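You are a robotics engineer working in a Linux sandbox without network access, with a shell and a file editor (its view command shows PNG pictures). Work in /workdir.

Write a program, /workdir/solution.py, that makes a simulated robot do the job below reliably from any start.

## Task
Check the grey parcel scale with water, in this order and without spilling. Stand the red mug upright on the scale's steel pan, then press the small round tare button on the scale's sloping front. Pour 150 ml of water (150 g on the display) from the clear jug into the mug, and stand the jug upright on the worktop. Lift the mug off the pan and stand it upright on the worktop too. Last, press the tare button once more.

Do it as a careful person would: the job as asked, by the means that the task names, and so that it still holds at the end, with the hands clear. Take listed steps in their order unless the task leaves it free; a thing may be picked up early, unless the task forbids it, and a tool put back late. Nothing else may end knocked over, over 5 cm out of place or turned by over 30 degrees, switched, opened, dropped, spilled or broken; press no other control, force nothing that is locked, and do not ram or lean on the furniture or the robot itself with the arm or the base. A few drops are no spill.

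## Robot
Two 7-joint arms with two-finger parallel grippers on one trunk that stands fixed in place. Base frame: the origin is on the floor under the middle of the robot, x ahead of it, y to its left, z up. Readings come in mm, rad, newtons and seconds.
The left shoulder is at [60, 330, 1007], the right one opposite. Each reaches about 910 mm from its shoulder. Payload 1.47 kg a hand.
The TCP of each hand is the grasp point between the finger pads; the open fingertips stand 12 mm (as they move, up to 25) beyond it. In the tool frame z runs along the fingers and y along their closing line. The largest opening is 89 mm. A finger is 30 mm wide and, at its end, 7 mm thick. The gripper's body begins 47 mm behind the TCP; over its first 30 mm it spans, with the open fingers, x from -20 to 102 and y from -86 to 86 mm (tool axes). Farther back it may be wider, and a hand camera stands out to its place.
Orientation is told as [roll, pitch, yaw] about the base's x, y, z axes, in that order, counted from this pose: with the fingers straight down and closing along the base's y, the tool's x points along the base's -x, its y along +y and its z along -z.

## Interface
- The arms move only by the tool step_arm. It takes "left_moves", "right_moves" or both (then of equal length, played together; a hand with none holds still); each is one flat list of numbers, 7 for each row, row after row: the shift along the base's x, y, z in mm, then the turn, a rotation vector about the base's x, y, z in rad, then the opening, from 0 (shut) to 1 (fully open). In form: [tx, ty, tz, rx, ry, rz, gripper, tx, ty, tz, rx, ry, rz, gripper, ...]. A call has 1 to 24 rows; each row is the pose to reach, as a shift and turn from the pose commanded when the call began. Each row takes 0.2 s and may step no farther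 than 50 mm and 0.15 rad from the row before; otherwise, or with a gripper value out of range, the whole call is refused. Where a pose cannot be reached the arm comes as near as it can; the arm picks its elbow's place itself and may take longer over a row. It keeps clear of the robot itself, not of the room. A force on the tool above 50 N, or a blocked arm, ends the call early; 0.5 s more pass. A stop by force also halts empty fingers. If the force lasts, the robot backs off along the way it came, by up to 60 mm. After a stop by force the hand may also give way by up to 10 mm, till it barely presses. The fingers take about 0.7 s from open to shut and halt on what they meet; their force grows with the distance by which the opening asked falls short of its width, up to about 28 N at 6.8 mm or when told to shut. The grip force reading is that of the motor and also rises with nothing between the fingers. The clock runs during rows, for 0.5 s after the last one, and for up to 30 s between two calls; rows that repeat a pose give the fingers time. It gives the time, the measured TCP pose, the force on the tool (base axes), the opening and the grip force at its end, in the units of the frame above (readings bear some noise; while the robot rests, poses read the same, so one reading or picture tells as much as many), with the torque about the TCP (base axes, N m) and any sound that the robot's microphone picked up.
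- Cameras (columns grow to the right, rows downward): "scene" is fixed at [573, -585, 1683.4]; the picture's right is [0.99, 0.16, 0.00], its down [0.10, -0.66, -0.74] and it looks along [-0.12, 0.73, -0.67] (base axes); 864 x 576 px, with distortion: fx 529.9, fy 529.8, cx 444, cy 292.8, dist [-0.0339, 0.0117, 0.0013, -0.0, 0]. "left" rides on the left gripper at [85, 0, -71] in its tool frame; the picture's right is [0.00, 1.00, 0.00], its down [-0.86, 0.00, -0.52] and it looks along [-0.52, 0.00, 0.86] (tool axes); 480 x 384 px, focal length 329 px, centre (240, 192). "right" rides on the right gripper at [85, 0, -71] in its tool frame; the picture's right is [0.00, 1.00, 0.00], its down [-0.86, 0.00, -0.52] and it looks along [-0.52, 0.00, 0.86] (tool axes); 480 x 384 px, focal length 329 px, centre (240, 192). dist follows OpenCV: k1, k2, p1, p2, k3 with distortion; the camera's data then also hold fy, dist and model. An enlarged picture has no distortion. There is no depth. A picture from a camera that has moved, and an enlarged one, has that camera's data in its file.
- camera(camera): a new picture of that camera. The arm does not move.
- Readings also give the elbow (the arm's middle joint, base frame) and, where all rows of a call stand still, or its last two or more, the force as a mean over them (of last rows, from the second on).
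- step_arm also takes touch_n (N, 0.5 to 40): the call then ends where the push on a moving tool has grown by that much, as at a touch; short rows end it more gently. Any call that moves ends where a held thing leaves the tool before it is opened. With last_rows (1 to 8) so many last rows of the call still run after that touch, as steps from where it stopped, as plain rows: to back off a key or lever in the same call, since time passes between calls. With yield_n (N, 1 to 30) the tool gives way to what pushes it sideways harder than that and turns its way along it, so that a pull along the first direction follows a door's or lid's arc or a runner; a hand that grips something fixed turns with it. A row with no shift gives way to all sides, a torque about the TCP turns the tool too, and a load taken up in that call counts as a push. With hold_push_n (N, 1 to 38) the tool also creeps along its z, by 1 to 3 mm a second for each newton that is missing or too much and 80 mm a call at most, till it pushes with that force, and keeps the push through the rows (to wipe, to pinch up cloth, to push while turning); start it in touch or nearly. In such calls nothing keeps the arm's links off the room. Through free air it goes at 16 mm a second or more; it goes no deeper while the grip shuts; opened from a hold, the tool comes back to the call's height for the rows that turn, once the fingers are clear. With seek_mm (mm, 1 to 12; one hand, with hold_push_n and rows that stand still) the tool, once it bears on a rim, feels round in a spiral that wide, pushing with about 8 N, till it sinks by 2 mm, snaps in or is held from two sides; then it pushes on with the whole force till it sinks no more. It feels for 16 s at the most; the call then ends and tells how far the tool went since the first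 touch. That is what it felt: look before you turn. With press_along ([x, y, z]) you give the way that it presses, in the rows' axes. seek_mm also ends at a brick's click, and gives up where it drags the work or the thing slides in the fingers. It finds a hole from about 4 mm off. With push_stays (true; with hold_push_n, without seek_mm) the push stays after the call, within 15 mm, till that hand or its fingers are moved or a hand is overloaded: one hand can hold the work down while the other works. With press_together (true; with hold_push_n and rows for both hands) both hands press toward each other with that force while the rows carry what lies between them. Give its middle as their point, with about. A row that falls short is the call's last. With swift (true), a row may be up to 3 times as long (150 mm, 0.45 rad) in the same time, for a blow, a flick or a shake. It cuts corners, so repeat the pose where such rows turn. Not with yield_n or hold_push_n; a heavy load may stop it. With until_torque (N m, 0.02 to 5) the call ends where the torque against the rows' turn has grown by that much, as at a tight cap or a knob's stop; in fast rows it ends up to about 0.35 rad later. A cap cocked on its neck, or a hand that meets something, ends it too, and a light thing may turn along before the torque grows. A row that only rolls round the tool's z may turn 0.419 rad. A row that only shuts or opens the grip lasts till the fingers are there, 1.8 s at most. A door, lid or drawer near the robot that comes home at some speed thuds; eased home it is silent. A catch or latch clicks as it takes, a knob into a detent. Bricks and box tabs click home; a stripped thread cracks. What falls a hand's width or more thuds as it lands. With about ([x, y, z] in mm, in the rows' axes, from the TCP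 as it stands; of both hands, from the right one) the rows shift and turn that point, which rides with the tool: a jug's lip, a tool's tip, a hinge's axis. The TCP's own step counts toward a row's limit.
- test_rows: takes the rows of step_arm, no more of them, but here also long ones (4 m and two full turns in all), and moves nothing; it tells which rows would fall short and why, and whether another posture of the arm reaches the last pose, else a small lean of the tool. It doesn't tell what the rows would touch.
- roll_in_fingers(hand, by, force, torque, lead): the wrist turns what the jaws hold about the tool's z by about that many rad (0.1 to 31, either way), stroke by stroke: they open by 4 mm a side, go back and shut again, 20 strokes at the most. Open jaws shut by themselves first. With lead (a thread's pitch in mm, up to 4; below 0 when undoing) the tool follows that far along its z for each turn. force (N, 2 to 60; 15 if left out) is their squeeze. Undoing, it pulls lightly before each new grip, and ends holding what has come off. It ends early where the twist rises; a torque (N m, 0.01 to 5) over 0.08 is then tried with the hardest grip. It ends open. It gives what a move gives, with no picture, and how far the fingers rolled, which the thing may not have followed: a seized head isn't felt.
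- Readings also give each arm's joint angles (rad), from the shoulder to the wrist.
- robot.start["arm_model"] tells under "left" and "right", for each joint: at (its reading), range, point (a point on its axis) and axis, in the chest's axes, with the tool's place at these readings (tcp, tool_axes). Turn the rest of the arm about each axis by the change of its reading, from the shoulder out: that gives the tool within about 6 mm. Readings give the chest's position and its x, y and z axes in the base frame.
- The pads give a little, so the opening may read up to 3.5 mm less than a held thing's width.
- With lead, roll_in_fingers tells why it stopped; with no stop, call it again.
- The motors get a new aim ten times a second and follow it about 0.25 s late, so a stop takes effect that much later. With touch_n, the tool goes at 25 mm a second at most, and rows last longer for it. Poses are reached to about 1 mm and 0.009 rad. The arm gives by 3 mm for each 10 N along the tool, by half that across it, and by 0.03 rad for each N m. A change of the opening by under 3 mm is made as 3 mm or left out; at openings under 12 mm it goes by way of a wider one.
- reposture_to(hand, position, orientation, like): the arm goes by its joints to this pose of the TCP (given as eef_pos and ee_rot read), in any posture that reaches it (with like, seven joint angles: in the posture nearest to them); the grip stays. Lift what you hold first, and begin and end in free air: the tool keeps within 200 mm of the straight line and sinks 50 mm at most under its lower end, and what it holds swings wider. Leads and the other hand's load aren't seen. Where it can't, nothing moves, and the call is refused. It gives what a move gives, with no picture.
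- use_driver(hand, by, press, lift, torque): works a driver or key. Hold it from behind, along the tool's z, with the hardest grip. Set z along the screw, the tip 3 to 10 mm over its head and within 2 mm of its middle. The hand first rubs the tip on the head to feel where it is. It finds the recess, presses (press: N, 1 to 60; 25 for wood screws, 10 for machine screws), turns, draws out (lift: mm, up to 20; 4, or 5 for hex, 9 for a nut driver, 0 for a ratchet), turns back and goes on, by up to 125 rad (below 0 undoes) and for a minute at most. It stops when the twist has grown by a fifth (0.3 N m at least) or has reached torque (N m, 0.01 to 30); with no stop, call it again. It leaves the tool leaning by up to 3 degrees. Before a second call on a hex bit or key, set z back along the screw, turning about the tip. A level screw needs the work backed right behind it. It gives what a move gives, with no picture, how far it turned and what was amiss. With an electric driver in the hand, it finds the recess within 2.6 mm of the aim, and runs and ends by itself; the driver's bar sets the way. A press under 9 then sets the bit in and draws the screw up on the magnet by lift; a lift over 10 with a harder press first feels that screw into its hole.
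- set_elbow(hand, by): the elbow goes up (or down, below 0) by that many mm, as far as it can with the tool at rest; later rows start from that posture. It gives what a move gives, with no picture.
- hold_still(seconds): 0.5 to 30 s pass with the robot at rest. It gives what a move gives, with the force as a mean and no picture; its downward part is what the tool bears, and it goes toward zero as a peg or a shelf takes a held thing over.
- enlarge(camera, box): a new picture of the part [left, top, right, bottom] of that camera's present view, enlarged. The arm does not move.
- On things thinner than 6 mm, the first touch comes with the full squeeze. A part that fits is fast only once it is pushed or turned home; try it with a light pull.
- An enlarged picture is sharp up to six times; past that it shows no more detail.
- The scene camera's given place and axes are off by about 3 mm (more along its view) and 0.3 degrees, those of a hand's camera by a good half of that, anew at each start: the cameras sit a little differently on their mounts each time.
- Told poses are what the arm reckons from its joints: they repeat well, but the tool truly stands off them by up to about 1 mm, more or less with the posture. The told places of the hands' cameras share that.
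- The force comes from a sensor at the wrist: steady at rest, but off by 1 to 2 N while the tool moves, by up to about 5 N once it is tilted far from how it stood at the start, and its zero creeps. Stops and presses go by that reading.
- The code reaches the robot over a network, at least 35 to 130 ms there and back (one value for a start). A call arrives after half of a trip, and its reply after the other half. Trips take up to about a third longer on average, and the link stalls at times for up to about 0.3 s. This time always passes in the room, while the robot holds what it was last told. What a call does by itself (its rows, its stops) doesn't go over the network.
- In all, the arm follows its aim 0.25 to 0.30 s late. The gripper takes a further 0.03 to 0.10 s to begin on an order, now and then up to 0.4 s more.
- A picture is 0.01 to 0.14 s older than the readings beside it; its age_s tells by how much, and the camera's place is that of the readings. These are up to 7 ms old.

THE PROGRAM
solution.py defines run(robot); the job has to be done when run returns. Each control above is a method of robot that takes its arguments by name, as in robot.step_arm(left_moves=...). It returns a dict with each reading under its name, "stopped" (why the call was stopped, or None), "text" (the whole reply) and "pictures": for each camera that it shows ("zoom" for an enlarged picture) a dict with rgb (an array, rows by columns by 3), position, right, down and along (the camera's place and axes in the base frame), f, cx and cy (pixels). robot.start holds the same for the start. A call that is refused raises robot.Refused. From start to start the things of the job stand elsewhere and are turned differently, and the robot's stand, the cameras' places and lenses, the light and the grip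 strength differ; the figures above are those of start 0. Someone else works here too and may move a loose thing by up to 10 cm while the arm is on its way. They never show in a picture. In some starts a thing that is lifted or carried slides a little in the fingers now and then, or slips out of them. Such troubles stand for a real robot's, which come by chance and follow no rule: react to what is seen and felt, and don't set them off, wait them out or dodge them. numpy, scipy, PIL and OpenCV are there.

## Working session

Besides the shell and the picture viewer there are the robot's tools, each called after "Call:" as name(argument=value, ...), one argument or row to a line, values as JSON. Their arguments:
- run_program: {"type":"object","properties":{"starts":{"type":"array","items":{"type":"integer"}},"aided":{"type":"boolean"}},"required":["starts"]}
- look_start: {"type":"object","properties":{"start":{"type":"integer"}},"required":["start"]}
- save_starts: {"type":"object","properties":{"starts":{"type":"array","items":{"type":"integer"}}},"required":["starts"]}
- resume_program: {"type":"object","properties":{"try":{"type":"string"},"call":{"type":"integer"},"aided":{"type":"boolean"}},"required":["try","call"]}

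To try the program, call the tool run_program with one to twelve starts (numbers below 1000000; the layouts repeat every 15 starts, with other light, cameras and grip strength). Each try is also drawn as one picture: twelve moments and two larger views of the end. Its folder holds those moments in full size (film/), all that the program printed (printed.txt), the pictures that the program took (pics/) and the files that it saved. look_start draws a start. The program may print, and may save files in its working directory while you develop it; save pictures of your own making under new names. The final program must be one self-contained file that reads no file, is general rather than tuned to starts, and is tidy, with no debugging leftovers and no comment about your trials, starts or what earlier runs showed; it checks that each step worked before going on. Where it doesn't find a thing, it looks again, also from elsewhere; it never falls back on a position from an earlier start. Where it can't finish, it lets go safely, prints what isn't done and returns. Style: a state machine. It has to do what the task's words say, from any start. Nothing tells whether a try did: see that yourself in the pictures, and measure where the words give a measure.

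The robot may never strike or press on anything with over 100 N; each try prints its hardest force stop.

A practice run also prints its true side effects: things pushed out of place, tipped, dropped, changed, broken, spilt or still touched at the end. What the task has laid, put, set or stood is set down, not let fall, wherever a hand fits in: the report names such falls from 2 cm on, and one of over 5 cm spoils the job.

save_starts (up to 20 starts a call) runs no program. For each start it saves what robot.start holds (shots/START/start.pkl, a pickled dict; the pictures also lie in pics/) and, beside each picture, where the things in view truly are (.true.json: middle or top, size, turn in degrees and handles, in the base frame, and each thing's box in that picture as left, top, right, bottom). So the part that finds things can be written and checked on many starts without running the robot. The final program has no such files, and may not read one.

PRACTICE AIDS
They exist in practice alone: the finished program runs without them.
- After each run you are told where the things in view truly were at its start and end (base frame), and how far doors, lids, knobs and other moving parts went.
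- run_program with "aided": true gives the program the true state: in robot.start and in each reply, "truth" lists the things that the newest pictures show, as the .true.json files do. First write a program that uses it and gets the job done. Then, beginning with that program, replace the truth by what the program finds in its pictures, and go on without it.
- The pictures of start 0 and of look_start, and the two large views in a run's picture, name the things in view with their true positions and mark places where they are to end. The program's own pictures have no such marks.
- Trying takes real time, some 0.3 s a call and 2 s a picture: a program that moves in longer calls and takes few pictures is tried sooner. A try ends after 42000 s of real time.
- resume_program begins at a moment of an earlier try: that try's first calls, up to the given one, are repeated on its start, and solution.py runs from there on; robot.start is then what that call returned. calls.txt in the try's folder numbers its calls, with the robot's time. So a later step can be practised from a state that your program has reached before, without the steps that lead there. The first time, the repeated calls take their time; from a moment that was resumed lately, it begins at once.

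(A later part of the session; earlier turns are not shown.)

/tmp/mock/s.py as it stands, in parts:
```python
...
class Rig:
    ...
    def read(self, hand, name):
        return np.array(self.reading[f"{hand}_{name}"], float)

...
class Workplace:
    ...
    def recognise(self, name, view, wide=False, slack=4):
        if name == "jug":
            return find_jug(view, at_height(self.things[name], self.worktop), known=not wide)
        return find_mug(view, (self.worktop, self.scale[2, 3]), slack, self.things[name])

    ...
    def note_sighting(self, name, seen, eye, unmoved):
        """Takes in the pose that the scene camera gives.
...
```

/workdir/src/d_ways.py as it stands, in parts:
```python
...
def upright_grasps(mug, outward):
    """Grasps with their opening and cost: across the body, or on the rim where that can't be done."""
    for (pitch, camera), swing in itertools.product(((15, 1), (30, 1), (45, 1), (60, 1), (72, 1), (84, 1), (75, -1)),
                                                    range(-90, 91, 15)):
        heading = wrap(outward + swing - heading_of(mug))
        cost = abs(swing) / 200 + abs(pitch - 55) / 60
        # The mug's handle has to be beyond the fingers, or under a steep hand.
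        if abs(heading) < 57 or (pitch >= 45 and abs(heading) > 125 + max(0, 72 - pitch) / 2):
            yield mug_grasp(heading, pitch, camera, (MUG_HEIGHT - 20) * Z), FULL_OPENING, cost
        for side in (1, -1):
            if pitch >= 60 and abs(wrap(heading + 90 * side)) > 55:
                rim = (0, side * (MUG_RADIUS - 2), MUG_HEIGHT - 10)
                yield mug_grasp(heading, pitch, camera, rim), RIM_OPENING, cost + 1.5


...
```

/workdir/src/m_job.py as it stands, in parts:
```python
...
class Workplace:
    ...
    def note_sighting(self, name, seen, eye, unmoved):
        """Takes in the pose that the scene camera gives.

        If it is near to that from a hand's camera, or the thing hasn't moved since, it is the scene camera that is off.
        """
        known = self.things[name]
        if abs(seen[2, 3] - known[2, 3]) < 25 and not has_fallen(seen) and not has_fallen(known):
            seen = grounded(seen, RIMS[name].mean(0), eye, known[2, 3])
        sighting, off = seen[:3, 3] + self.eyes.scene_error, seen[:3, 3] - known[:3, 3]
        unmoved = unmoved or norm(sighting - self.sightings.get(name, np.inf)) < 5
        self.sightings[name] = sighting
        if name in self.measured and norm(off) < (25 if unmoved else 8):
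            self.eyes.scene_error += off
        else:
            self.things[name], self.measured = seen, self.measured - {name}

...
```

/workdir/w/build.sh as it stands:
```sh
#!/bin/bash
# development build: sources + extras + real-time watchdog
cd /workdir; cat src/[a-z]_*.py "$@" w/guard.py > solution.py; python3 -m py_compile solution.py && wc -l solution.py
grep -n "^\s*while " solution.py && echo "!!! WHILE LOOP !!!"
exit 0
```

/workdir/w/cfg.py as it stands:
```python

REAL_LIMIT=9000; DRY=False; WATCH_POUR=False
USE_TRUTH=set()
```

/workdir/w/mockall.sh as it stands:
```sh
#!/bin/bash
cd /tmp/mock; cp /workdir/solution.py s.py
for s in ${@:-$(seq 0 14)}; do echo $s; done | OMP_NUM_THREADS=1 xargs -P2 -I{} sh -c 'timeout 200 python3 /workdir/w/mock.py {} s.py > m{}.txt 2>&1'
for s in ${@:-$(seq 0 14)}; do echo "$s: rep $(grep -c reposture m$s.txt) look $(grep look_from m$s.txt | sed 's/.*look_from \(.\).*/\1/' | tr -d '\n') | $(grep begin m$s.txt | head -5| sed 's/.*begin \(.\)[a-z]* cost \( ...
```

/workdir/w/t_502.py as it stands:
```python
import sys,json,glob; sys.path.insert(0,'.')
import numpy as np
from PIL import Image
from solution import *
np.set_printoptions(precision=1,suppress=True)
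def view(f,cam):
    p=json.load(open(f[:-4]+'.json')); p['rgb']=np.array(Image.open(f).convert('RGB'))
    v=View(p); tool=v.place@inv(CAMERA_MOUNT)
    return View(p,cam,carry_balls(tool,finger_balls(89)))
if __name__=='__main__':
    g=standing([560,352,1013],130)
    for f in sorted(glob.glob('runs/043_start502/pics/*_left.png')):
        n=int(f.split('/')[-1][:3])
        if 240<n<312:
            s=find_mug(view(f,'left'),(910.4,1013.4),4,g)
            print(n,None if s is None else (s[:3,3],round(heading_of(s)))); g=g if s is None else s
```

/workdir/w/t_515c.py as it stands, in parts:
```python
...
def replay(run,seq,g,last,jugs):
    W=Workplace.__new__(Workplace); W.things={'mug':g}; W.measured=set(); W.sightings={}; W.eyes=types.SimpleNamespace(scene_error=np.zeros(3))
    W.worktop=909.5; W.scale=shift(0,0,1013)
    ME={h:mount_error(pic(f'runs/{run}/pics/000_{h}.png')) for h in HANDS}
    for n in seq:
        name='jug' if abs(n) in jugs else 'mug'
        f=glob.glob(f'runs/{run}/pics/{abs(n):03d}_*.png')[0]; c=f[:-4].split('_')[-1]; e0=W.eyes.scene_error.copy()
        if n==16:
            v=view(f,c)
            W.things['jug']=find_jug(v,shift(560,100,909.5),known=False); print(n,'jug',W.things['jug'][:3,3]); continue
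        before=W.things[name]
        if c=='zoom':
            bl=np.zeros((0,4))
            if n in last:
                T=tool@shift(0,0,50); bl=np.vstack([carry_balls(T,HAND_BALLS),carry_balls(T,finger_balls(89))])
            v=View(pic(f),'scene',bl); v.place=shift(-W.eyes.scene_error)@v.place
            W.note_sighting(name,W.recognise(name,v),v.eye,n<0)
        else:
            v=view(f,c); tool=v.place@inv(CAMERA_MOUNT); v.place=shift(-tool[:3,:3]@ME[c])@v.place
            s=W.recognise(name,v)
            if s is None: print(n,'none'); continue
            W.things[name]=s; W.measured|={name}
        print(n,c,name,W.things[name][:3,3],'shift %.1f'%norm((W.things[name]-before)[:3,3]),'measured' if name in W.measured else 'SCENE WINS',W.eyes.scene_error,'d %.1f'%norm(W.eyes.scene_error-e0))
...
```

```bash
cd /workdir && python3 - <<'EOF'
s=open('w/t_515c.py').read()
s=s.replace("            W.note_sighting(name,W.recognise(name,v),v.eye,n<0)","""            s=W.recognise(name,v)
            if s is None: print(n,'none'); continue
            W.note_sighting(name,s,v.eye,n<0)""")
open('w/t_515c.py','w').write(s)
EOF
timeout 400 python3 w/t_515c.py
```

```text
8 right mug [566.2 -52.2 909.5] shift 1.8 measured [0. 0. 0.] d 0.0
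-9 zoom mug [566.2 -52.2 909.5] shift 0.0 measured [-1.8  2.8  0. ] d 3.3
16 jug [568.6 181.8 910.5]
18 left jug [568.9 183.2 909.5] shift 1.7 measured [-1.8  2.8  0. ] d 0.0
-19 zoom jug [568.9 183.2 909.5] shift 0.0 measured [-0.6  4.6  0. ] d 2.1
-21 zoom mug [566.2 -52.2 909.5] shift 0.0 measured [-1.6  2.9  0. ] d 2.0
25 left mug [564.9 -50.8 909.5] shift 1.9 measured [-1.6  2.9  0. ] d 0.0
26 zoom jug [568.9 183.2 909.5] shift 0.0 measured [-0.8  4.4  0. ] d 1.8
31 zoom mug [486.8   5.9 909.5] shift 96.5 SCENE WINS [-0.8  4.4  0. ] d 0.0
35 left mug [486.1   8.8 912.8] shift 4.5 measured [-0.8  4.4  0. ] d 0.0
36 none
38 left mug [486.8   9.1 912.5] shift 0.8 measured [-0.8  4.4  0. ] d 0.0
41 zoom mug [489.8   1.5 912.5] shift 8.1 SCENE WINS [-0.8  4.4  0. ] d 0.0
44 left mug [486.6   8.5 909.6] shift 8.2 measured [-0.8  4.4  0. ] d 0.0
-45 zoom mug [486.6   8.5 909.6] shift 0.0 measured [-0.8  1.9  0. ] d 2.5
50 left mug [486.7   8.9 912.6] shift 3.1 measured [-0.8  1.9  0. ] d 0.0
51 zoom jug [568.9 183.2 909.5] shift 0.0 measured [-0.5  4.4  0. ] d 2.5
53 left mug [486.8   8.9 912.6] shift 0.1 measured [-0.5  4.4  0. ] d 0.0
56 zoom mug [486.8   8.9 912.6] shift 0.0 measured [ 2.3 -3.1  0. ] d 8.0
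59 left mug [486.6   8.5 909.5] shift 3.2 measured [ 2.3 -3.1  0. ] d 0.0
-60 zoom mug [486.6   8.5 909.5] shift 0.0 measured [-0.8  2.1  0. ] d 6.0
65 left mug [486.6   8.8 912.7] shift 3.3 measured [-0.8  2.1  0. ] d 0.0
66 zoom jug [568.9 183.2 909.5] shift 0.0 measured [-0.5  4.4  0. ] d 2.4
68 left mug [486.7   9.  912.6] shift 0.3 measured [-0.5  4.4  0. ] d 0.0
71 zoom mug [489.6   1.5 912.6] shift 8.0 SCENE WINS [-0.5  4.4  0. ] d 0.0
```

```bash
cd /workdir && sed -i 's/norm(off) < (25 if unmoved else 8)/norm(off) < (25 if unmoved else 15)/' src/m_job.py && sed -i 's/if abs(heading) < 57 or/if abs(heading) < 50 or/' src/d_ways.py && diff -r src src_bak_046; w/build.sh w/cfg.py w/shadow.py && timeout 500 w/mockall.sh 2>&1 | tail -40; python3 w/final.py; diff solution.py w/solution_final_046.py
```

```text
diff -r src/d_ways.py src_bak_046/d_ways.py
38c38
<         if abs(heading) < 50 or (pitch >= 45 and abs(heading) > 125 + max(0, 72 - pitch) / 2):
---
>         if abs(heading) < 57 or (pitch >= 45 and abs(heading) > 125 + max(0, 72 - pitch) / 2):
diff -r src/m_job.py src_bak_046/m_job.py
125c125
<         if name in self.measured and norm(off) < (25 if unmoved else 15):
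---
>         if name in self.measured and norm(off) < (25 if unmoved else 8):
2247 solution.py
0: rep 1 look lll | l1.7o89p60 l2.6o0p73 l1.4o44p14 l2.7o89p72 l2.8o0p85  | The display shows 150 g.;The last step is done.; 21 s, robot time 208;
1: rep 3 look rrr | l2.1o89p72 l1.8o0p73 l3.3o44p14 l2.6o89p72 l1.8o0p73  | The display shows 150 g.;The last step is done.; 21 s, robot time 233;
2: rep 4 look rlllrl | l3.2o89p72 l3.5o0p73 l3.1o44p14 l1.9o89p45 r3.7o0p57  | The display shows 150 g.;The last step is done.; 21 s, robot time 241;
3: rep 4 look rll | l3.2o89p72 r4.4o0p51 l3.5o44p14 l3.6o89p72 r4.7o0p51  | The display shows 150 g.;The last step is done.; 19 s, robot time 237;
4: rep 1 look rll | l1.4o89p60 l2.2o0p73 l1.3o44p14 l1.7o89p72 l2.4o0p67  | The display shows 150 g.;The last step is done.; 23 s, robot time 207;
5: rep 0 look rll | l1.5o89p45 l3.7o0p51 l1.7o44p14 l1.8o89p45 l4.5o0p51  | The display shows 150 g.;The last step is done.; 14 s, robot time 213;
6: rep 5 look llllrl | l1.5o89p72 l0.6o0p59 l3.1o44p23 l1.7o89p72 l0.9o0p59  | The display shows 150 g.;The last step is done.; 24 s, robot time 236;
7: rep 1 look lll | l1.9o89p72 l3.4o0p69 l1.5o44p14 l1.7o89p84 l3.6o0p85  | The display shows 150 g.;The last step is done.; 21 s, robot time 206;
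8: rep 5 look rrr | l2.0o89p72 l0.5o0p59 l3.3o44p32 l1.7o89p60 l0.6o0p59  | The display shows 150 g.;The last step is done.; 23 s, robot time 223;
9: rep 6 look rlllrl | l1.7o89p60 l1.7o0p67 l3.4o44p4 l2.8o89p72 l1.7o0p73  | The display shows 150 g.;The last step is done.; 23 s, robot time 248;
10: rep 5 look rrr | l1.4o89p60 l0.5o0p59 l3.3o44p32 l1.4o89p60 l0.5o0p59  | The display shows 150 g.;The last step is done.; 23 s, robot time 223;
11: rep 0 look rlllll | l1.5o89p60 l1.6o0p67 r1.6o44p4 l1.4o89p60 l1.6o0p67  | The display shows 150 g.;The last step is done.; 26 s, robot time 231;
12: rep 5 look rllNNNNNNN | l1.7o89p60 l0.4o0p59 l4.0o44p14 l1.8o89p45 l0.4o0p59  | The display shows 150 g.;The last step is done.; 22 s, robot time 218;
13: rep 2 look rll | l3.7o36p60 l3.0o0p73 l1.1o44p14 l3.6o36p60 l2.8o0p85  | The display shows 150 g.;The last step is done.; 63 s, robot time 207;
14: rep 1 look rlllrl | l3.7o36p60 l4.9o0p65 l1.0o44p14 l4.6o36p60 l5.2o0p65  | The display shows 150 g.;The last step is done.; 32 s, robot time 241;
2118 lines; long: [] while: 0
unused local laid_mugs {'arm'}
undefined set()
474c474
<         if abs(heading) < 50 or (pitch >= 45 and abs(heading) > 125 + max(0, 72 - pitch) / 2):
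---
>         if abs(heading) < 57 or (pitch >= 45 and abs(heading) > 125 + max(0, 72 - pitch) / 2):
1496c1496
<         if name in self.measured and norm(off) < (25 if unmoved else 15):
---
>         if name in self.measured and norm(off) < (25 if unmoved else 8):
```

```bash
cd /workdir && sed -i 's/if abs(heading) < 50 or/if abs(heading) < 57 or/' src/d_ways.py && w/build.sh w/cfg.py w/shadow.py && timeout 500 w/mockall.sh 2>&1 | cut -c1-100; sed -i 's/if abs(heading) < 57 or/if abs(heading) < 50 or/' src/d_ways.py; python3 w/final.py
```

```text
2247 solution.py
0: rep 1 look lll | l1.7o89p60 l2.6o0p73 l1.4o44p14 l2.7o89p72 l2.8o0p85  | The display shows 150 g.
1: rep 3 look rrr | l2.1o89p72 l1.8o0p73 l3.3o44p14 l2.6o89p72 l1.8o0p73  | The display shows 150 g.
2: rep 4 look rlllrl | l3.2o89p72 l3.5o0p73 l3.1o44p14 l1.9o89p45 r3.7o0p57  | The display shows 150
3: rep 4 look rll | l3.2o89p72 r4.4o0p51 l3.5o44p14 l3.6o89p72 r4.7o0p51  | The display shows 150 g.
4: rep 1 look rll | l1.4o89p60 l2.2o0p73 l1.3o44p14 l1.7o89p72 l2.4o0p67  | The display shows 150 g.
5: rep 0 look rll | l1.5o89p45 l3.7o0p51 l1.6o44p14 l1.9o89p45 l4.5o0p51  | The display shows 150 g.
6: rep 5 look llllrl | l1.5o89p72 l0.6o0p59 l3.1o44p23 l1.7o89p72 l0.9o0p59  | The display shows 150
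7: rep 1 look lll | l1.9o89p72 l3.4o0p69 l1.5o44p14 l1.7o89p84 l3.6o0p85  | The display shows 150 g.
8: rep 5 look rrr | l2.0o89p72 l0.5o0p59 l3.3o44p32 l1.7o89p60 l0.6o0p59  | The display shows 150 g.
9: rep 6 look rlllrl | l1.7o89p60 l1.7o0p67 l3.4o44p4 l2.8o89p72 l1.7o0p73  | The display shows 150 
10: rep 5 look rrr | l1.4o89p60 l0.5o0p59 l3.3o44p32 l1.4o89p60 l0.5o0p59  | The display shows 150 g
11: rep 0 look rlllll | l1.4o89p60 l1.6o0p67 r1.6o44p4 l1.4o89p60 l1.6o0p67  | The display shows 150
12: rep 5 look rllNNNNNNN | l1.7o89p60 l0.4o0p59 l4.0o44p14 l1.8o89p45 l0.4o0p59  | The display show
13: rep 2 look rll | l3.7o36p60 l3.0o0p73 l1.1o44p14 l3.6o36p60 l2.8o0p85  | The display shows 150 g
14: rep 1 look rlllrl | l3.7o36p60 l4.9o0p65 l1.0o44p14 l4.6o36p60 l5.2o0p65  | The display shows 15
2118 lines; long: [] while: 0
unused local laid_mugs {'arm'}
undefined set()
```

```bash
cd /workdir && diff solution.py w/solution_final_046.py; cp solution.py w/solution_final_047.py && rm -rf src_bak_047 && cp -r src src_bak_047 && grep -c "truth\|shadow" solution.py
```

```text
474c474
<         if abs(heading) < 50 or (pitch >= 45 and abs(heading) > 125 + max(0, 72 - pitch) / 2):
---
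>         if abs(heading) < 57 or (pitch >= 45 and abs(heading) > 125 + max(0, 72 - pitch) / 2):
1496c1496
<         if name in self.measured and norm(off) < (25 if unmoved else 15):
---
>         if name in self.measured and norm(off) < (25 if unmoved else 8):
0
```

Call:
run_program(
  starts=[515,600,601,602,603,604],
)

```text
start 515: the program ran to its end; ended at 282 s after 281 calls; force stops 0; side effects: none; picture: runs/047_start515/film.png
truly, at the start (base frame, mm): mug middle [583.0, -47.0, 957.0], turned 14.0 degrees; parcel scale pan top [872.0, 158.0, 1015.0], turned -90.0 degrees; parcel scale tare button middle [708.0, 98.0, 974.0], slid to -0.0 (shut 0.0, open 2.0); water jug middle [560.0, 205.0, 1015.0], turned 113.0 degrees; short worktop top [740.0, -20.0, 910.0], turned 0.0 degrees
truly, at the end (base frame, mm): mug middle [584.0, -53.0, 957.0], turned -1.0 degrees; parcel scale pan top [872.0, 158.0, 1015.0], turned -90.0 degrees; parcel scale tare button middle [708.0, 98.0, 974.0], slid to -0.0 (shut 0.0, open 2.0); water jug middle [559.0, 207.0, 1015.0], turned 113.0 degrees; short worktop top [740.0, -20.0, 910.0], turned 0.0 degrees
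truly, parts that move: parcel scale tare button slides from 0 (shut) to 2 (open) mm: -0 at the start, -0 to 1.8 on the way, -0 at the end
The display shows 150 g.
The last step is done.

start 600: the program ran to its end; ended at 288 s after 274 calls; force stops 0; side effects: none; picture: runs/047_start600/film.png
truly, at the start (base frame, mm): mug middle [538.0, 36.0, 957.0], turned -92.0 degrees; parcel scale pan top [626.0, 414.0, 1015.0], turned -45.0 degrees; parcel scale tare button middle [553.0, 255.0, 974.0], slid to -0.0 (shut 0.0, open 2.0); water jug middle [367.0, 162.0, 1015.0], turned 165.0 degrees; short worktop top [679.0, 155.0, 910.0], turned 45.0 degrees; parcel scale middle [612.0, 399.0, 1120.0], turned -45.0 degrees
truly, at the end (base frame, mm): mug middle [532.0, 70.0, 957.0], turned 119.0 degrees; parcel scale pan top [626.0, 414.0, 1015.0], turned -45.0 degrees; parcel scale tare button middle [553.0, 255.0, 974.0], slid to -0.0 (shut 0.0, open 2.0); water jug middle [365.0, 158.0, 1015.0], turned 162.0 degrees; short worktop top [679.0, 155.0, 910.0], turned 45.0 degrees
truly, parts that move: parcel scale tare button slides from 0 (shut) to 2 (open) mm: -0 at the start, -0 to 1.7 on the way, -0 at the end
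The display shows 150 g.
The last step is done.

start 601: the program ran to its end; ended at 278 s after 269 calls; force stops 0; side effects: none; picture: runs/047_start601/film.png
truly, at the start (base frame, mm): mug middle [619.0, 4.0, 957.0], turned 57.0 degrees; parcel scale pan top [699.0, 341.0, 1015.0], turned -45.0 degrees; parcel scale tare button middle [625.0, 183.0, 974.0], slid to -0.0 (shut 0.0, open 2.0); water jug middle [442.0, 13.0, 1015.0], turned 41.0 degrees
truly, at the end (base frame, mm): mug middle [621.0, 1.0, 957.0], turned 53.0 degrees; parcel scale pan top [699.0, 341.0, 1015.0], turned -45.0 degrees; parcel scale tare button middle [625.0, 183.0, 974.0], slid to -0.0 (shut 0.0, open 2.0); water jug middle [438.0, 17.0, 1015.0], turned 35.0 degrees
truly, parts that move: parcel scale tare button slides from 0 (shut) to 2 (open) mm: -0 at the start, -0 to 1.7 on the way, -0 at the end
The display shows 150 g.
The last step is done.

start 602: the program ran to its end; ended at 302 s after 253 calls; force stops 0; side effects: none; picture: runs/047_start602/film.png
truly, at the start (base frame, mm): mug middle [667.0, -90.0, 957.0], turned -95.0 degrees; parcel scale pan top [750.0, 290.0, 1015.0], turned -45.0 degrees; parcel scale tare button middle [676.0, 132.0, 974.0], slid to -0.0 (shut 0.0, open 2.0); water jug middle [484.0, 95.0, 1015.0], turned -162.0 degrees; short worktop top [750.0, 85.0, 910.0], turned 45.0 degrees
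truly, at the end (base frame, mm): mug middle [658.0, -86.0, 957.0], turned -137.0 degrees; parcel scale pan top [750.0, 290.0, 1015.0], turned -45.0 degrees; parcel scale tare button middle [676.0, 132.0, 974.0], slid to -0.0 (shut 0.0, open 2.0); water jug middle [480.0, 98.0, 1015.0], turned -159.0 degrees; short worktop top [750.0, 85.0, 910.0], turned 45.0 degrees
truly, parts that move: parcel scale tare button slides from 0 (shut) to 2 (open) mm: -0 at the start, -0 to 1.8 on the way, -0 at the end
The display shows 150 g.
The last step is done.

start 603: the program ran to its end; ended at 301 s after 241 calls; force stops 0; side effects: none; picture: runs/047_start603/film.png
truly, at the start (base frame, mm): mug middle [624.0, -55.0, 957.0], turned -170.0 degrees; parcel scale pan top [732.0, 307.0, 1015.0], turned -45.0 degrees; parcel scale tare button middle [659.0, 149.0, 974.0], slid to -0.0 (shut 0.0, open 2.0); water jug middle [508.0, 59.0, 1015.0], turned 54.0 degrees
truly, at the end (base frame, mm): mug middle [628.0, -39.0, 957.0], turned 138.0 degrees; parcel scale pan top [732.0, 307.0, 1015.0], turned -45.0 degrees; parcel scale tare button middle [659.0, 149.0, 974.0], slid to -0.0 (shut 0.0, open 2.0); water jug middle [509.0, 61.0, 1015.0], turned 54.0 degrees
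truly, parts that move: parcel scale tare button slides from 0 (shut) to 2 (open) mm: -0 at the start, -0 to 1.1 on the way, -0 at the end
The display shows 150 g.
The last step is done.

start 604: the program ran to its end; ended at 281 s after 252 calls; force stops 0; side effects: none; picture: runs/047_start604/film.png
truly, at the start (base frame, mm): mug middle [530.0, -22.0, 957.0], turned -146.0 degrees; parcel scale pan top [618.0, 351.0, 1009.0], turned -45.0 degrees; parcel scale tare button middle [546.0, 192.0, 971.0], slid to -0.0 (shut 0.0, open 2.0); water jug middle [347.0, 102.0, 1015.0], turned 164.0 degrees; short worktop top [679.0, 85.0, 910.0], turned 45.0 degrees; parcel scale middle [600.0, 341.0, 1114.0], turned -45.0 degrees
truly, at the end (base frame, mm): mug middle [532.0, -24.0, 957.0], turned -117.0 degrees; parcel scale pan top [618.0, 351.0, 1009.0], turned -45.0 degrees; parcel scale tare button middle [546.0, 192.0, 971.0], slid to -0.0 (shut 0.0, open 2.0); water jug middle [345.0, 97.0, 1015.0], turned 160.0 degrees; short worktop top [679.0, 85.0, 910.0], turned 45.0 degrees
truly, parts that move: parcel scale tare button slides from 0 (shut) to 2 (open) mm: -0 at the start, -0 to 1.3 on the way, -0 at the end
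The display shows 150 g.
The last step is done.
```

```bash
cd /workdir && cat w/pan.py && python3 w/pan.py 047; timeout 280 python3 w/series.py '047*' | cut -c1-260
```

```text
# the pan at the end of each try
import sys,glob,cv2,numpy as np,json
ims=[]
for r in sorted(glob.glob('/workdir/runs/%s_start*'%sys.argv[1])):
    Z=sorted(glob.glob(r+'/pics/*_left.png')+glob.glob(r+'/pics/*_right.png'))
    calls=[l.split() for l in open(r+'/calls.txt') if l[0].isdigit()]
    L=sorted(glob.glob(r+'/pics/*_left.png')); n=[int(f.split('/')[-1][:3]) for f in L]
    A=sorted(int(f.split('/')[-1][:3]) for f in glob.glob(r+'/pics/*.png'))
    gaps=[(b-a,b) for a,b in zip(A,A[1:]) if b-a>=15]; after=gaps[-2][1]
    trip=[f for f,k in zip(L,n) if k>=after and any(0<m-k<=4 for m in n)]
    im=cv2.resize(cv2.imread(trip[0] if trip else L[-2]),(400,320),interpolation=cv2.INTER_AREA); cv2.putText(im,r[-3:],(4,16),0,.6,(0,255,255),2); ims.append(im)
ims+=[ims[0]*0]*(-len(ims)%4)
cv2.imwrite('/workdir/w/b.png',np.vstack([np.hstack(ims[i:i+4]) for i in range(0,len(ims),4)]))
047_start515 100@0.0 S L 125@1.8-1.9x4 130@2.0-2.6x10 135@2.6-3.2x10 140@3.3-4.0x13 145@4.1-4.7x10 150@4.7-4.9x4 S H 150@8.5
047_start600 100@0.0 S L 115@1.0 120@1.1-1.3x3 125@1.4-1.9x7 130@2.1-2.5x6 135@2.6-3.3x8 140@3.4-4.2x10 145@4.3-5.2x10 150@5.3-5.3x2 S H 150@9.1
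047_start601 85@0.0 S L 100@1.0 S L 115@1.9 S L 125@2.8-3.0x3 130@3.0-3.6x10 135@3.7-4.3x11 140@4.4-5.0x10 145@5.0-5.8x13 150@5.9-6.0x3 S H 150@9.6
047_start602 95@0.0 S 115@0.9-1.1x4 120@1.1-1.3x3 125@1.3-1.5x4 130@1.6-2.0x7 135@2.0-2.5x8 140@2.6-3.1x9 145@3.1-3.7x10 S H 150@7.1
047_start603 90@0.0 S L 105@1.2 S L 120@2.4 125@2.6-2.9x3 130@3.0-3.3x3 135@3.5-3.9x4 140@4.1-4.5x4 145@4.7-5.4x6 150@5.5-5.7x2 S H 150@9.8
047_start604 85@0.0 S L 105@1.1 S L 120@2.2-2.3x2 125@2.3-2.7x5 130@2.8-3.2x5 135@3.3-3.6x5 140@3.7-4.3x7 145@4.4-5.0x8 150@5.1 S H 150@8.6
```

View /workdir/w/b.png

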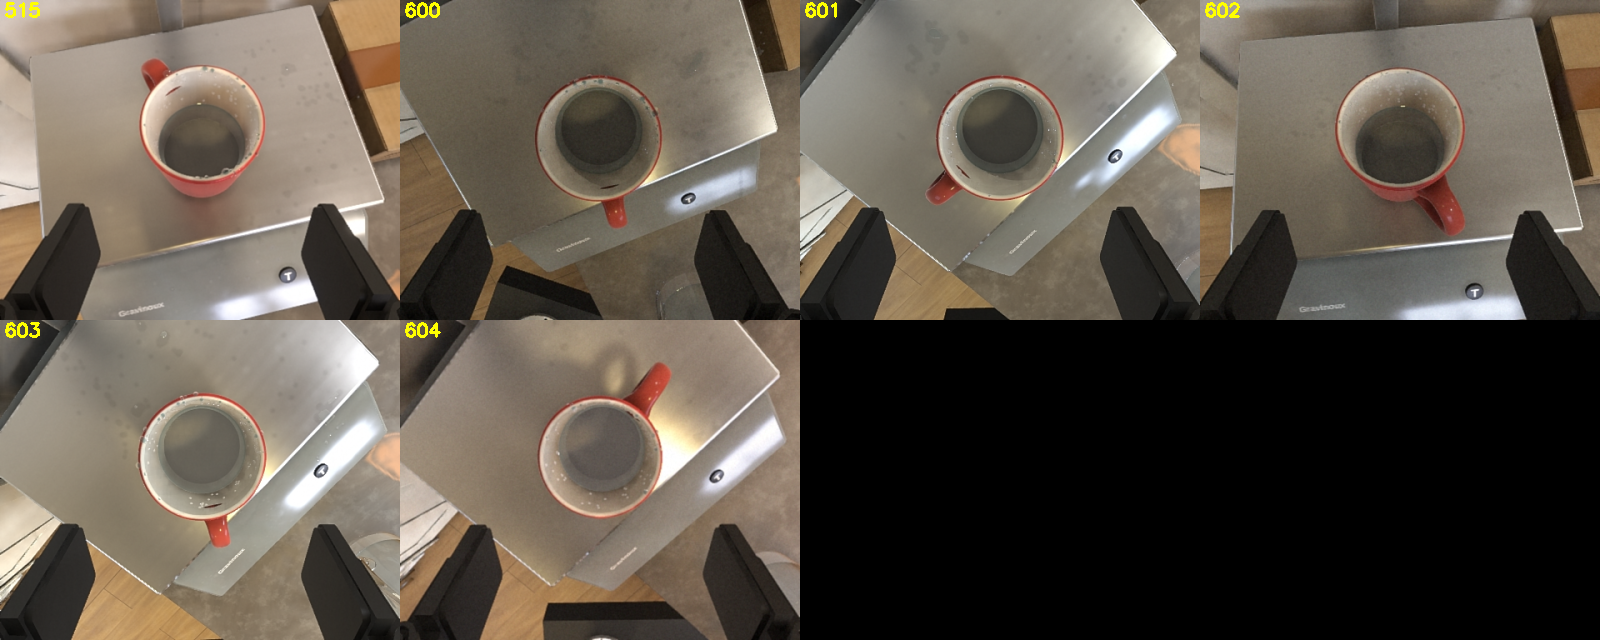

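View /workdir/runs/047_start600/film.png

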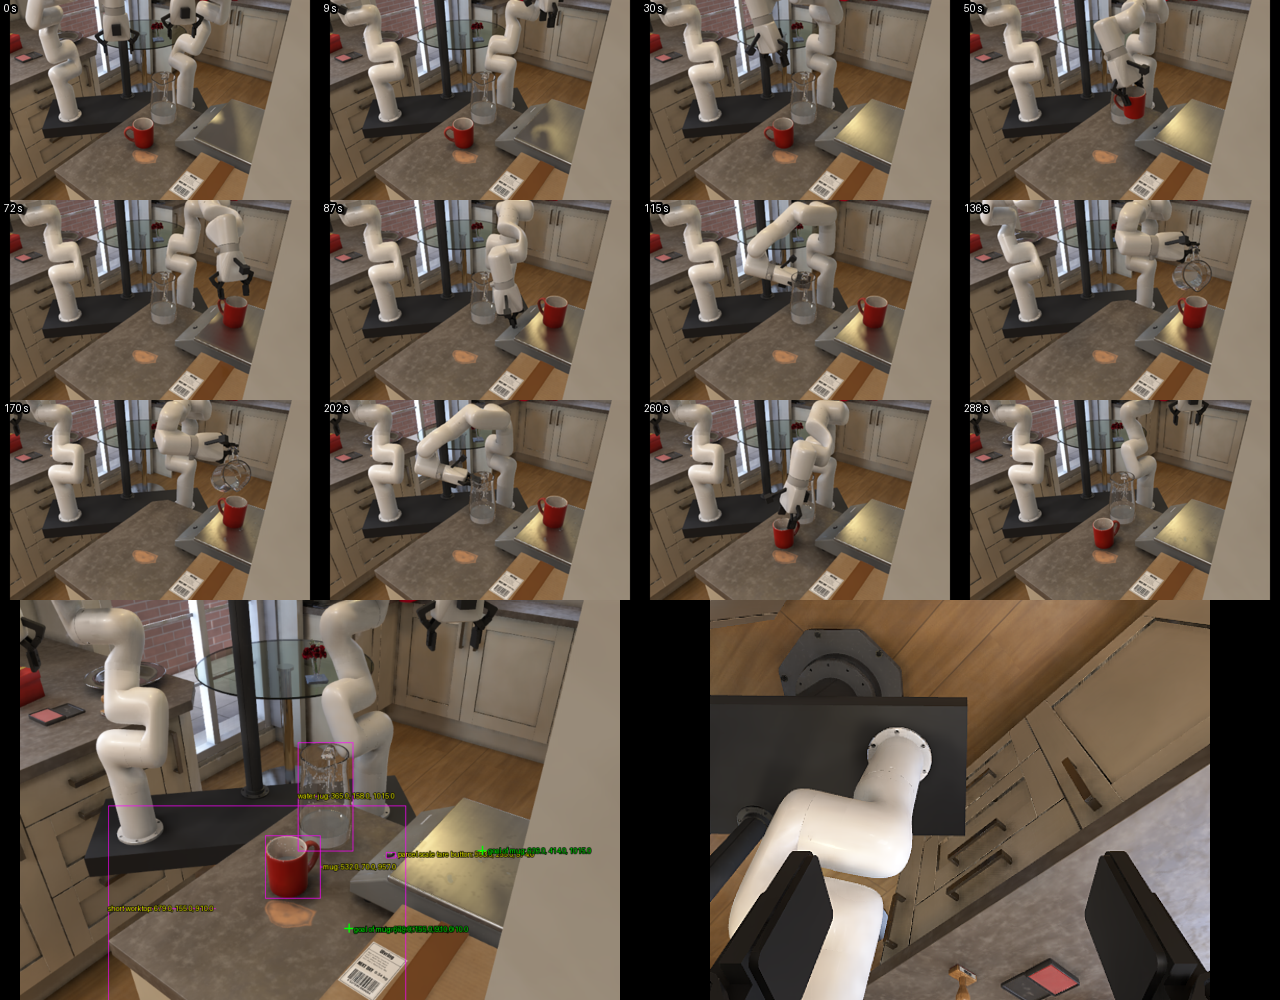

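Call:
run_program(
  starts=[605,606,607,608,609,610,611,612,613,614],
)

```text
start 605: the program ran to its end; ended at 271 s after 264 calls; force stops 0; side effects: none; picture: runs/048_start605/film.png
truly, at the start (base frame, mm): mug middle [583.0, -47.0, 957.0], turned 14.0 degrees; parcel scale pan top [872.0, 158.0, 1015.0], turned -90.0 degrees; parcel scale tare button middle [708.0, 98.0, 974.0], slid to -0.0 (shut 0.0, open 2.0); water jug middle [560.0, 205.0, 1015.0], turned 113.0 degrees; short worktop top [740.0, -20.0, 910.0], turned 0.0 degrees
truly, at the end (base frame, mm): mug middle [585.0, -49.0, 957.0], turned 14.0 degrees; parcel scale pan top [872.0, 158.0, 1015.0], turned -90.0 degrees; parcel scale tare button middle [708.0, 98.0, 974.0], slid to -0.0 (shut 0.0, open 2.0); water jug middle [566.0, 214.0, 1015.0], turned 106.0 degrees; short worktop top [740.0, -20.0, 910.0], turned 0.0 degrees
truly, parts that move: parcel scale tare button slides from 0 (shut) to 2 (open) mm: -0 at the start, -0 to 1.2 on the way, -0 at the end
The display shows 150 g.
The last step is done.

start 606: the program ran to its end; ended at 291 s after 273 calls; force stops 0; side effects: none; picture: runs/048_start606/film.png
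truly, at the start (base frame, mm): mug middle [579.0, 23.0, 957.0], turned 152.0 degrees; parcel scale pan top [718.0, 322.0, 1015.0], turned -45.0 degrees; parcel scale tare button middle [645.0, 164.0, 974.0], slid to -0.0 (shut 0.0, open 2.0); water jug middle [402.0, 116.0, 1015.0], turned 5.0 degrees; short worktop top [714.0, 120.0, 910.0], turned 45.0 degrees
truly, at the end (base frame, mm): mug middle [586.0, 27.0, 957.0], turned 122.0 degrees; parcel scale pan top [718.0, 322.0, 1015.0], turned -45.0 degrees; parcel scale tare button middle [645.0, 164.0, 974.0], slid to -0.0 (shut 0.0, open 2.0); water jug middle [397.0, 129.0, 1015.0], turned 1.0 degrees; short worktop top [714.0, 120.0, 910.0], turned 45.0 degrees
truly, parts that move: parcel scale tare button slides from 0 (shut) to 2 (open) mm: -0 at the start, -0 to 1.3 on the way, -0 at the end
The display shows 150 g.
The last step is done.

start 607: the program ran to its end; ended at 279 s after 280 calls; force stops 0; side effects: none; picture: runs/048_start607/film.png
truly, at the start (base frame, mm): mug middle [486.0, 33.0, 957.0], turned 145.0 degrees; parcel scale pan top [589.0, 380.0, 1015.0], turned -45.0 degrees; parcel scale tare button middle [516.0, 222.0, 974.0], slid to -0.0 (shut 0.0, open 2.0); water jug middle [332.0, 168.0, 1015.0], turned 163.0 degrees; short worktop top [643.0, 120.0, 910.0], turned 45.0 degrees; parcel scale middle [575.0, 365.0, 1120.0], turned -45.0 degrees
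truly, at the end (base frame, mm): mug middle [493.0, 34.0, 957.0], turned 116.0 degrees; parcel scale pan top [589.0, 380.0, 1015.0], turned -45.0 degrees; parcel scale tare button middle [516.0, 222.0, 974.0], slid to -0.0 (shut 0.0, open 2.0); water jug middle [332.0, 167.0, 1015.0], turned 162.0 degrees; short worktop top [643.0, 120.0, 910.0], turned 45.0 degrees
truly, parts that move: parcel scale tare button slides from 0 (shut) to 2 (open) mm: -0 at the start, -0 to 1.4 on the way, -0 at the end
The display shows 150 g.
The last step is done.

start 608: the program ran to its end; ended at 336 s after 292 calls; force stops 0; side effects: none; picture: runs/048_start608/film.png
truly, at the start (base frame, mm): mug middle [590.0, -65.0, 957.0], turned -154.0 degrees; parcel scale pan top [675.0, 293.0, 1015.0], turned -45.0 degrees; parcel scale tare button middle [602.0, 135.0, 974.0], slid to -0.0 (shut 0.0, open 2.0); water jug middle [399.0, -8.0, 1015.0], turned 112.0 degrees; short worktop top [714.0, 49.0, 910.0], turned 45.0 degrees
truly, at the end (base frame, mm): mug middle [593.0, -73.0, 957.0], turned -130.0 degrees; parcel scale pan top [675.0, 293.0, 1015.0], turned -45.0 degrees; parcel scale tare button middle [602.0, 135.0, 974.0], slid to -0.0 (shut 0.0, open 2.0); water jug middle [386.0, -20.0, 1015.0], turned 108.0 degrees; short worktop top [714.0, 49.0, 910.0], turned 45.0 degrees
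truly, parts that move: parcel scale tare button slides from 0 (shut) to 2 (open) mm: -0 at the start, -0 to 1.1 on the way, -0 at the end; crockery cupboard door turns from 0 (shut) to 100 (open) degrees: 0 at the start, 0 to 0 on the way, 0 at the end
taking the mug: the mug has been moved
standing the mug in its place: the mug has slipped out of the fingers
The display shows 150 g.
The last step is done.

start 609: the program ran to its end; ended at 308 s after 333 calls; force stops 0; side effects: none; picture: runs/048_start609/film.png
truly, at the start (base frame, mm): mug middle [335.0, -79.0, 957.0], turned -153.0 degrees; parcel scale pan top [685.0, 91.0, 1015.0], turned -90.0 degrees; parcel scale tare button middle [521.0, 31.0, 974.0], slid to -0.0 (shut 0.0, open 2.0); water jug middle [314.0, 101.0, 1015.0], turned 22.0 degrees; short worktop top [540.0, -120.0, 910.0], turned 0.0 degrees; parcel scale middle [665.0, 91.0, 1120.0], turned -90.0 degrees; parcel middle [715.0, -217.0, 955.0], turned -90.0 degrees
truly, at the end (base frame, mm): mug middle [357.0, -59.0, 957.0], turned 141.0 degrees; parcel scale pan top [685.0, 91.0, 1015.0], turned -90.0 degrees; parcel scale tare button middle [521.0, 31.0, 974.0], slid to -0.0 (shut 0.0, open 2.0); water jug middle [316.0, 103.0, 1015.0], turned 22.0 degrees; short worktop top [540.0, -120.0, 910.0], turned 0.0 degrees
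truly, parts that move: parcel scale tare button slides from 0 (shut) to 2 (open) mm: -0 at the start, -0 to 1.5 on the way, -0 at the end
The display shows 150 g.
The last step is done.

start 610: the program ran to its end; ended at 460 s after 328 calls; force stops 0; side effects: none; picture: runs/048_start610/film.png
truly, at the start (base frame, mm): mug middle [602.0, -80.0, 957.0], turned -99.0 degrees; parcel scale pan top [684.0, 285.0, 1015.0], turned -45.0 degrees; parcel scale tare button middle [611.0, 127.0, 974.0], slid to -0.0 (shut 0.0, open 2.0); water jug middle [388.0, 18.0, 1015.0], turned 102.0 degrees
truly, at the end (base frame, mm): mug middle [580.0, -21.0, 957.0], turned -6.0 degrees; parcel scale pan top [684.0, 285.0, 1015.0], turned -45.0 degrees; parcel scale tare button middle [611.0, 127.0, 974.0], slid to -0.0 (shut 0.0, open 2.0); water jug middle [580.0, -176.0, 1015.0], turned 76.0 degrees
truly, parts that move: parcel scale tare button slides from 0 (shut) to 2 (open) mm: -0 at the start, -0 to 1 on the way, -0 at the end
standing the mug in its place: the mug has slipped out of the fingers
taking the mug: the mug has slipped out of the fingers
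The display shows 150 g.
The last step is done.

start 611: the program ran to its end; ended at 304 s after 264 calls; force stops 0; side effects: none; picture: runs/048_start611/film.png
truly, at the start (base frame, mm): mug middle [398.0, -80.0, 957.0], turned 0.0 degrees; parcel scale pan top [715.0, 108.0, 1015.0], turned -90.0 degrees; parcel scale tare button middle [551.0, 48.0, 974.0], slid to -0.0 (shut 0.0, open 2.0); water jug middle [333.0, 139.0, 1015.0], turned -148.0 degrees; short worktop top [590.0, -70.0, 910.0], turned 0.0 degrees; parcel scale middle [695.0, 108.0, 1120.0], turned -90.0 degrees
truly, at the end (base frame, mm): mug middle [398.0, -75.0, 957.0], turned 19.0 degrees; parcel scale pan top [715.0, 108.0, 1015.0], turned -90.0 degrees; parcel scale tare button middle [551.0, 48.0, 974.0], slid to -0.0 (shut 0.0, open 2.0); water jug middle [335.0, 135.0, 1015.0], turned -151.0 degrees; short worktop top [590.0, -70.0, 910.0], turned 0.0 degrees
truly, parts that move: parcel scale tare button slides from 0 (shut) to 2 (open) mm: -0 at the start, -0 to 1.1 on the way, -0 at the end
taking the mug: the mug has been moved
The display shows 150 g.
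The last step is done.

start 612: the program ran to its end; ended at 293 s after 272 calls; force stops 0; side effects: none; picture: runs/048_start612/film.png
truly, at the start (base frame, mm): mug middle [609.0, -90.0, 957.0], turned 109.0 degrees; parcel scale pan top [730.0, 239.0, 1015.0], turned -45.0 degrees; parcel scale tare button middle [657.0, 81.0, 974.0], slid to -0.0 (shut 0.0, open 2.0); water jug middle [412.0, 97.0, 1015.0], turned -132.0 degrees; short worktop top [714.0, 49.0, 910.0], turned 45.0 degrees
truly, at the end (base frame, mm): mug middle [602.0, -101.0, 957.0], turned 150.0 degrees; parcel scale pan top [730.0, 239.0, 1015.0], turned -45.0 degrees; parcel scale tare button middle [657.0, 81.0, 974.0], slid to -0.0 (shut 0.0, open 2.0); water jug middle [414.0, 93.0, 1015.0], turned -132.0 degrees; short worktop top [714.0, 49.0, 910.0], turned 45.0 degrees
truly, parts that move: parcel scale tare button slides from 0 (shut) to 2 (open) mm: -0 at the start, -0 to 1 on the way, -0 at the end
The display shows 150 g.
The last step is done.

start 613: the program ran to its end; ended at 273 s after 257 calls; force stops 0; side effects: none; picture: runs/048_start613/film.png
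truly, at the start (base frame, mm): mug middle [585.0, -65.0, 957.0], turned 45.0 degrees; parcel scale pan top [677.0, 292.0, 1015.0], turned -45.0 degrees; parcel scale tare button middle [604.0, 134.0, 974.0], slid to -0.0 (shut 0.0, open 2.0); water jug middle [446.0, 39.0, 1015.0], turned 111.0 degrees; short worktop top [679.0, 85.0, 910.0], turned 45.0 degrees; parcel scale middle [663.0, 278.0, 1120.0], turned -45.0 degrees
truly, at the end (base frame, mm): mug middle [570.0, -120.0, 957.0], turned -49.0 degrees; parcel scale pan top [677.0, 292.0, 1015.0], turned -45.0 degrees; parcel scale tare button middle [604.0, 134.0, 974.0], slid to -0.0 (shut 0.0, open 2.0); water jug middle [451.0, 40.0, 1015.0], turned 109.0 degrees; short worktop top [679.0, 85.0, 910.0], turned 45.0 degrees
truly, parts that move: parcel scale tare button slides from 0 (shut) to 2 (open) mm: -0 at the start, -0 to 1.3 on the way, -0 at the end
The display shows 150 g.
The last step is done.

start 614: the program ran to its end; ended at 295 s after 255 calls; force stops 0; side effects: none; picture: runs/048_start614/film.png
truly, at the start (base frame, mm): mug middle [620.0, -80.0, 957.0], turned 68.0 degrees; parcel scale pan top [694.0, 275.0, 1015.0], turned -45.0 degrees; parcel scale tare button middle [620.0, 117.0, 974.0], slid to -0.0 (shut 0.0, open 2.0); water jug middle [484.0, 35.0, 1015.0], turned 140.0 degrees; short worktop top [679.0, 85.0, 910.0], turned 45.0 degrees; parcel scale middle [680.0, 261.0, 1120.0], turned -45.0 degrees
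truly, at the end (base frame, mm): mug middle [611.0, -84.0, 957.0], turned 113.0 degrees; parcel scale pan top [694.0, 275.0, 1015.0], turned -45.0 degrees; parcel scale tare button middle [620.0, 117.0, 974.0], slid to -0.0 (shut 0.0, open 2.0); water jug middle [483.0, 37.0, 1015.0], turned 141.0 degrees; short worktop top [679.0, 85.0, 910.0], turned 45.0 degrees
truly, parts that move: parcel scale tare button slides from 0 (shut) to 2 (open) mm: -0 at the start, -0 to 1.5 on the way, -0 at the end
The display shows 150 g.
standing the mug in its place: the mug has slipped out of the fingers
Water may be spilt: the mug slipped out with water inside.
The last step is done.
```

```bash
cd /workdir && cmp solution.py w/solution_final_047.py && cmp solution.py runs/048_start614/solution.py && echo same; python3 w/pan.py 048; timeout 400 python3 w/series.py '048*' | cut -c1-260
```

```text
same
048_start605 90@0.0 S L 115@1.1-1.2x2 120@1.3-1.7x7 125@1.8-2.0x5 130@2.1-2.5x7 135@2.6-3.1x7 140@3.2-3.9x12 145@4.0-5.1x17 150@5.2 S H 150@8.8
048_start606 95@0.0 S L 105@1.1 S L 120@2.1-2.3x4 125@2.4-3.0x9 130@3.1-3.6x8 135@3.7-4.3x9 140@4.3-4.9x9 145@5.0-5.7x11 150@5.8-5.9x2 S H 150@9.5
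048_start607 95@0.0 S L 110@1.1 S L 125@2.3-2.7x4 130@2.8-3.2x4 135@3.3-4.0x6 140@4.1-4.9x7 145@5.0-6.9x15 150@7.0-7.6x5 S H 145@11.4 H 145@12.7-13.7x9 H L S L 145@17.6 S 145@18.6-18.8x2 150@18.9 S H 150@22.6
048_start608 95@0.0 S L 110@1.1 S L 125@2.1-2.2x3 130@2.3-2.7x5 135@2.8-3.1x5 140@3.2-3.9x9 145@4.0-4.7x10 S H 150@8.4
048_start609 90@0.0 S L 105@0.9 S L 120@1.9-2.2x6 125@2.2-2.8x12 130@3.0-3.8x17 S 135@4.6-4.8x5 140@4.9-5.7x17 S 145@6.5-8.0x29 150@8.0-8.4x9 S H 150@12.2
048_start610 85@0.0 S 100@0.9 S 115@1.7 120@1.8-2.0x4 125@2.0-2.3x5 130@2.3-2.6x5 135@2.7-3.2x9 140@3.3-3.7x9 145@3.8-4.3x9 S H 150@8.0
048_start611 100@0.0 S L 115@1.2-1.3x2 120@1.4-1.7x3 125@1.8-2.3x5 130@2.4-2.9x5 135@3.0-3.9x8 140@4.0-4.8x8 145@5.0-6.4x12 150@6.5-7.0x5 S H 150@10.9
048_start612 85@0.0 S 100@0.9 S 115@1.8-1.8x2 120@1.9-2.2x6 125@2.3-2.6x6 130@2.6-3.0x7 135@3.1-3.5x8 140@3.6-4.2x11 145@4.2-4.9x12 S H 145@8.5 H 145@9.6-10.0x9 H S 150@14.3 S 150@15.2-15.3x3 S H 150@19.4
048_start613 85@0.0 S L 100@1.0 S L 115@1.9 S L 130@2.9-3.1x4 135@3.1-3.7x10 140@3.7-4.5x12 145@4.5-5.2x11 150@5.2 S H 150@8.8
048_start614 90@0.0 S L 105@1.1 S L 120@2.2 125@2.3-2.5x3 130@2.6-3.0x5 135@3.1-3.6x6 140@3.7-4.4x8 145@4.5-5.6x10 150@5.7 S H 150@9.3
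```

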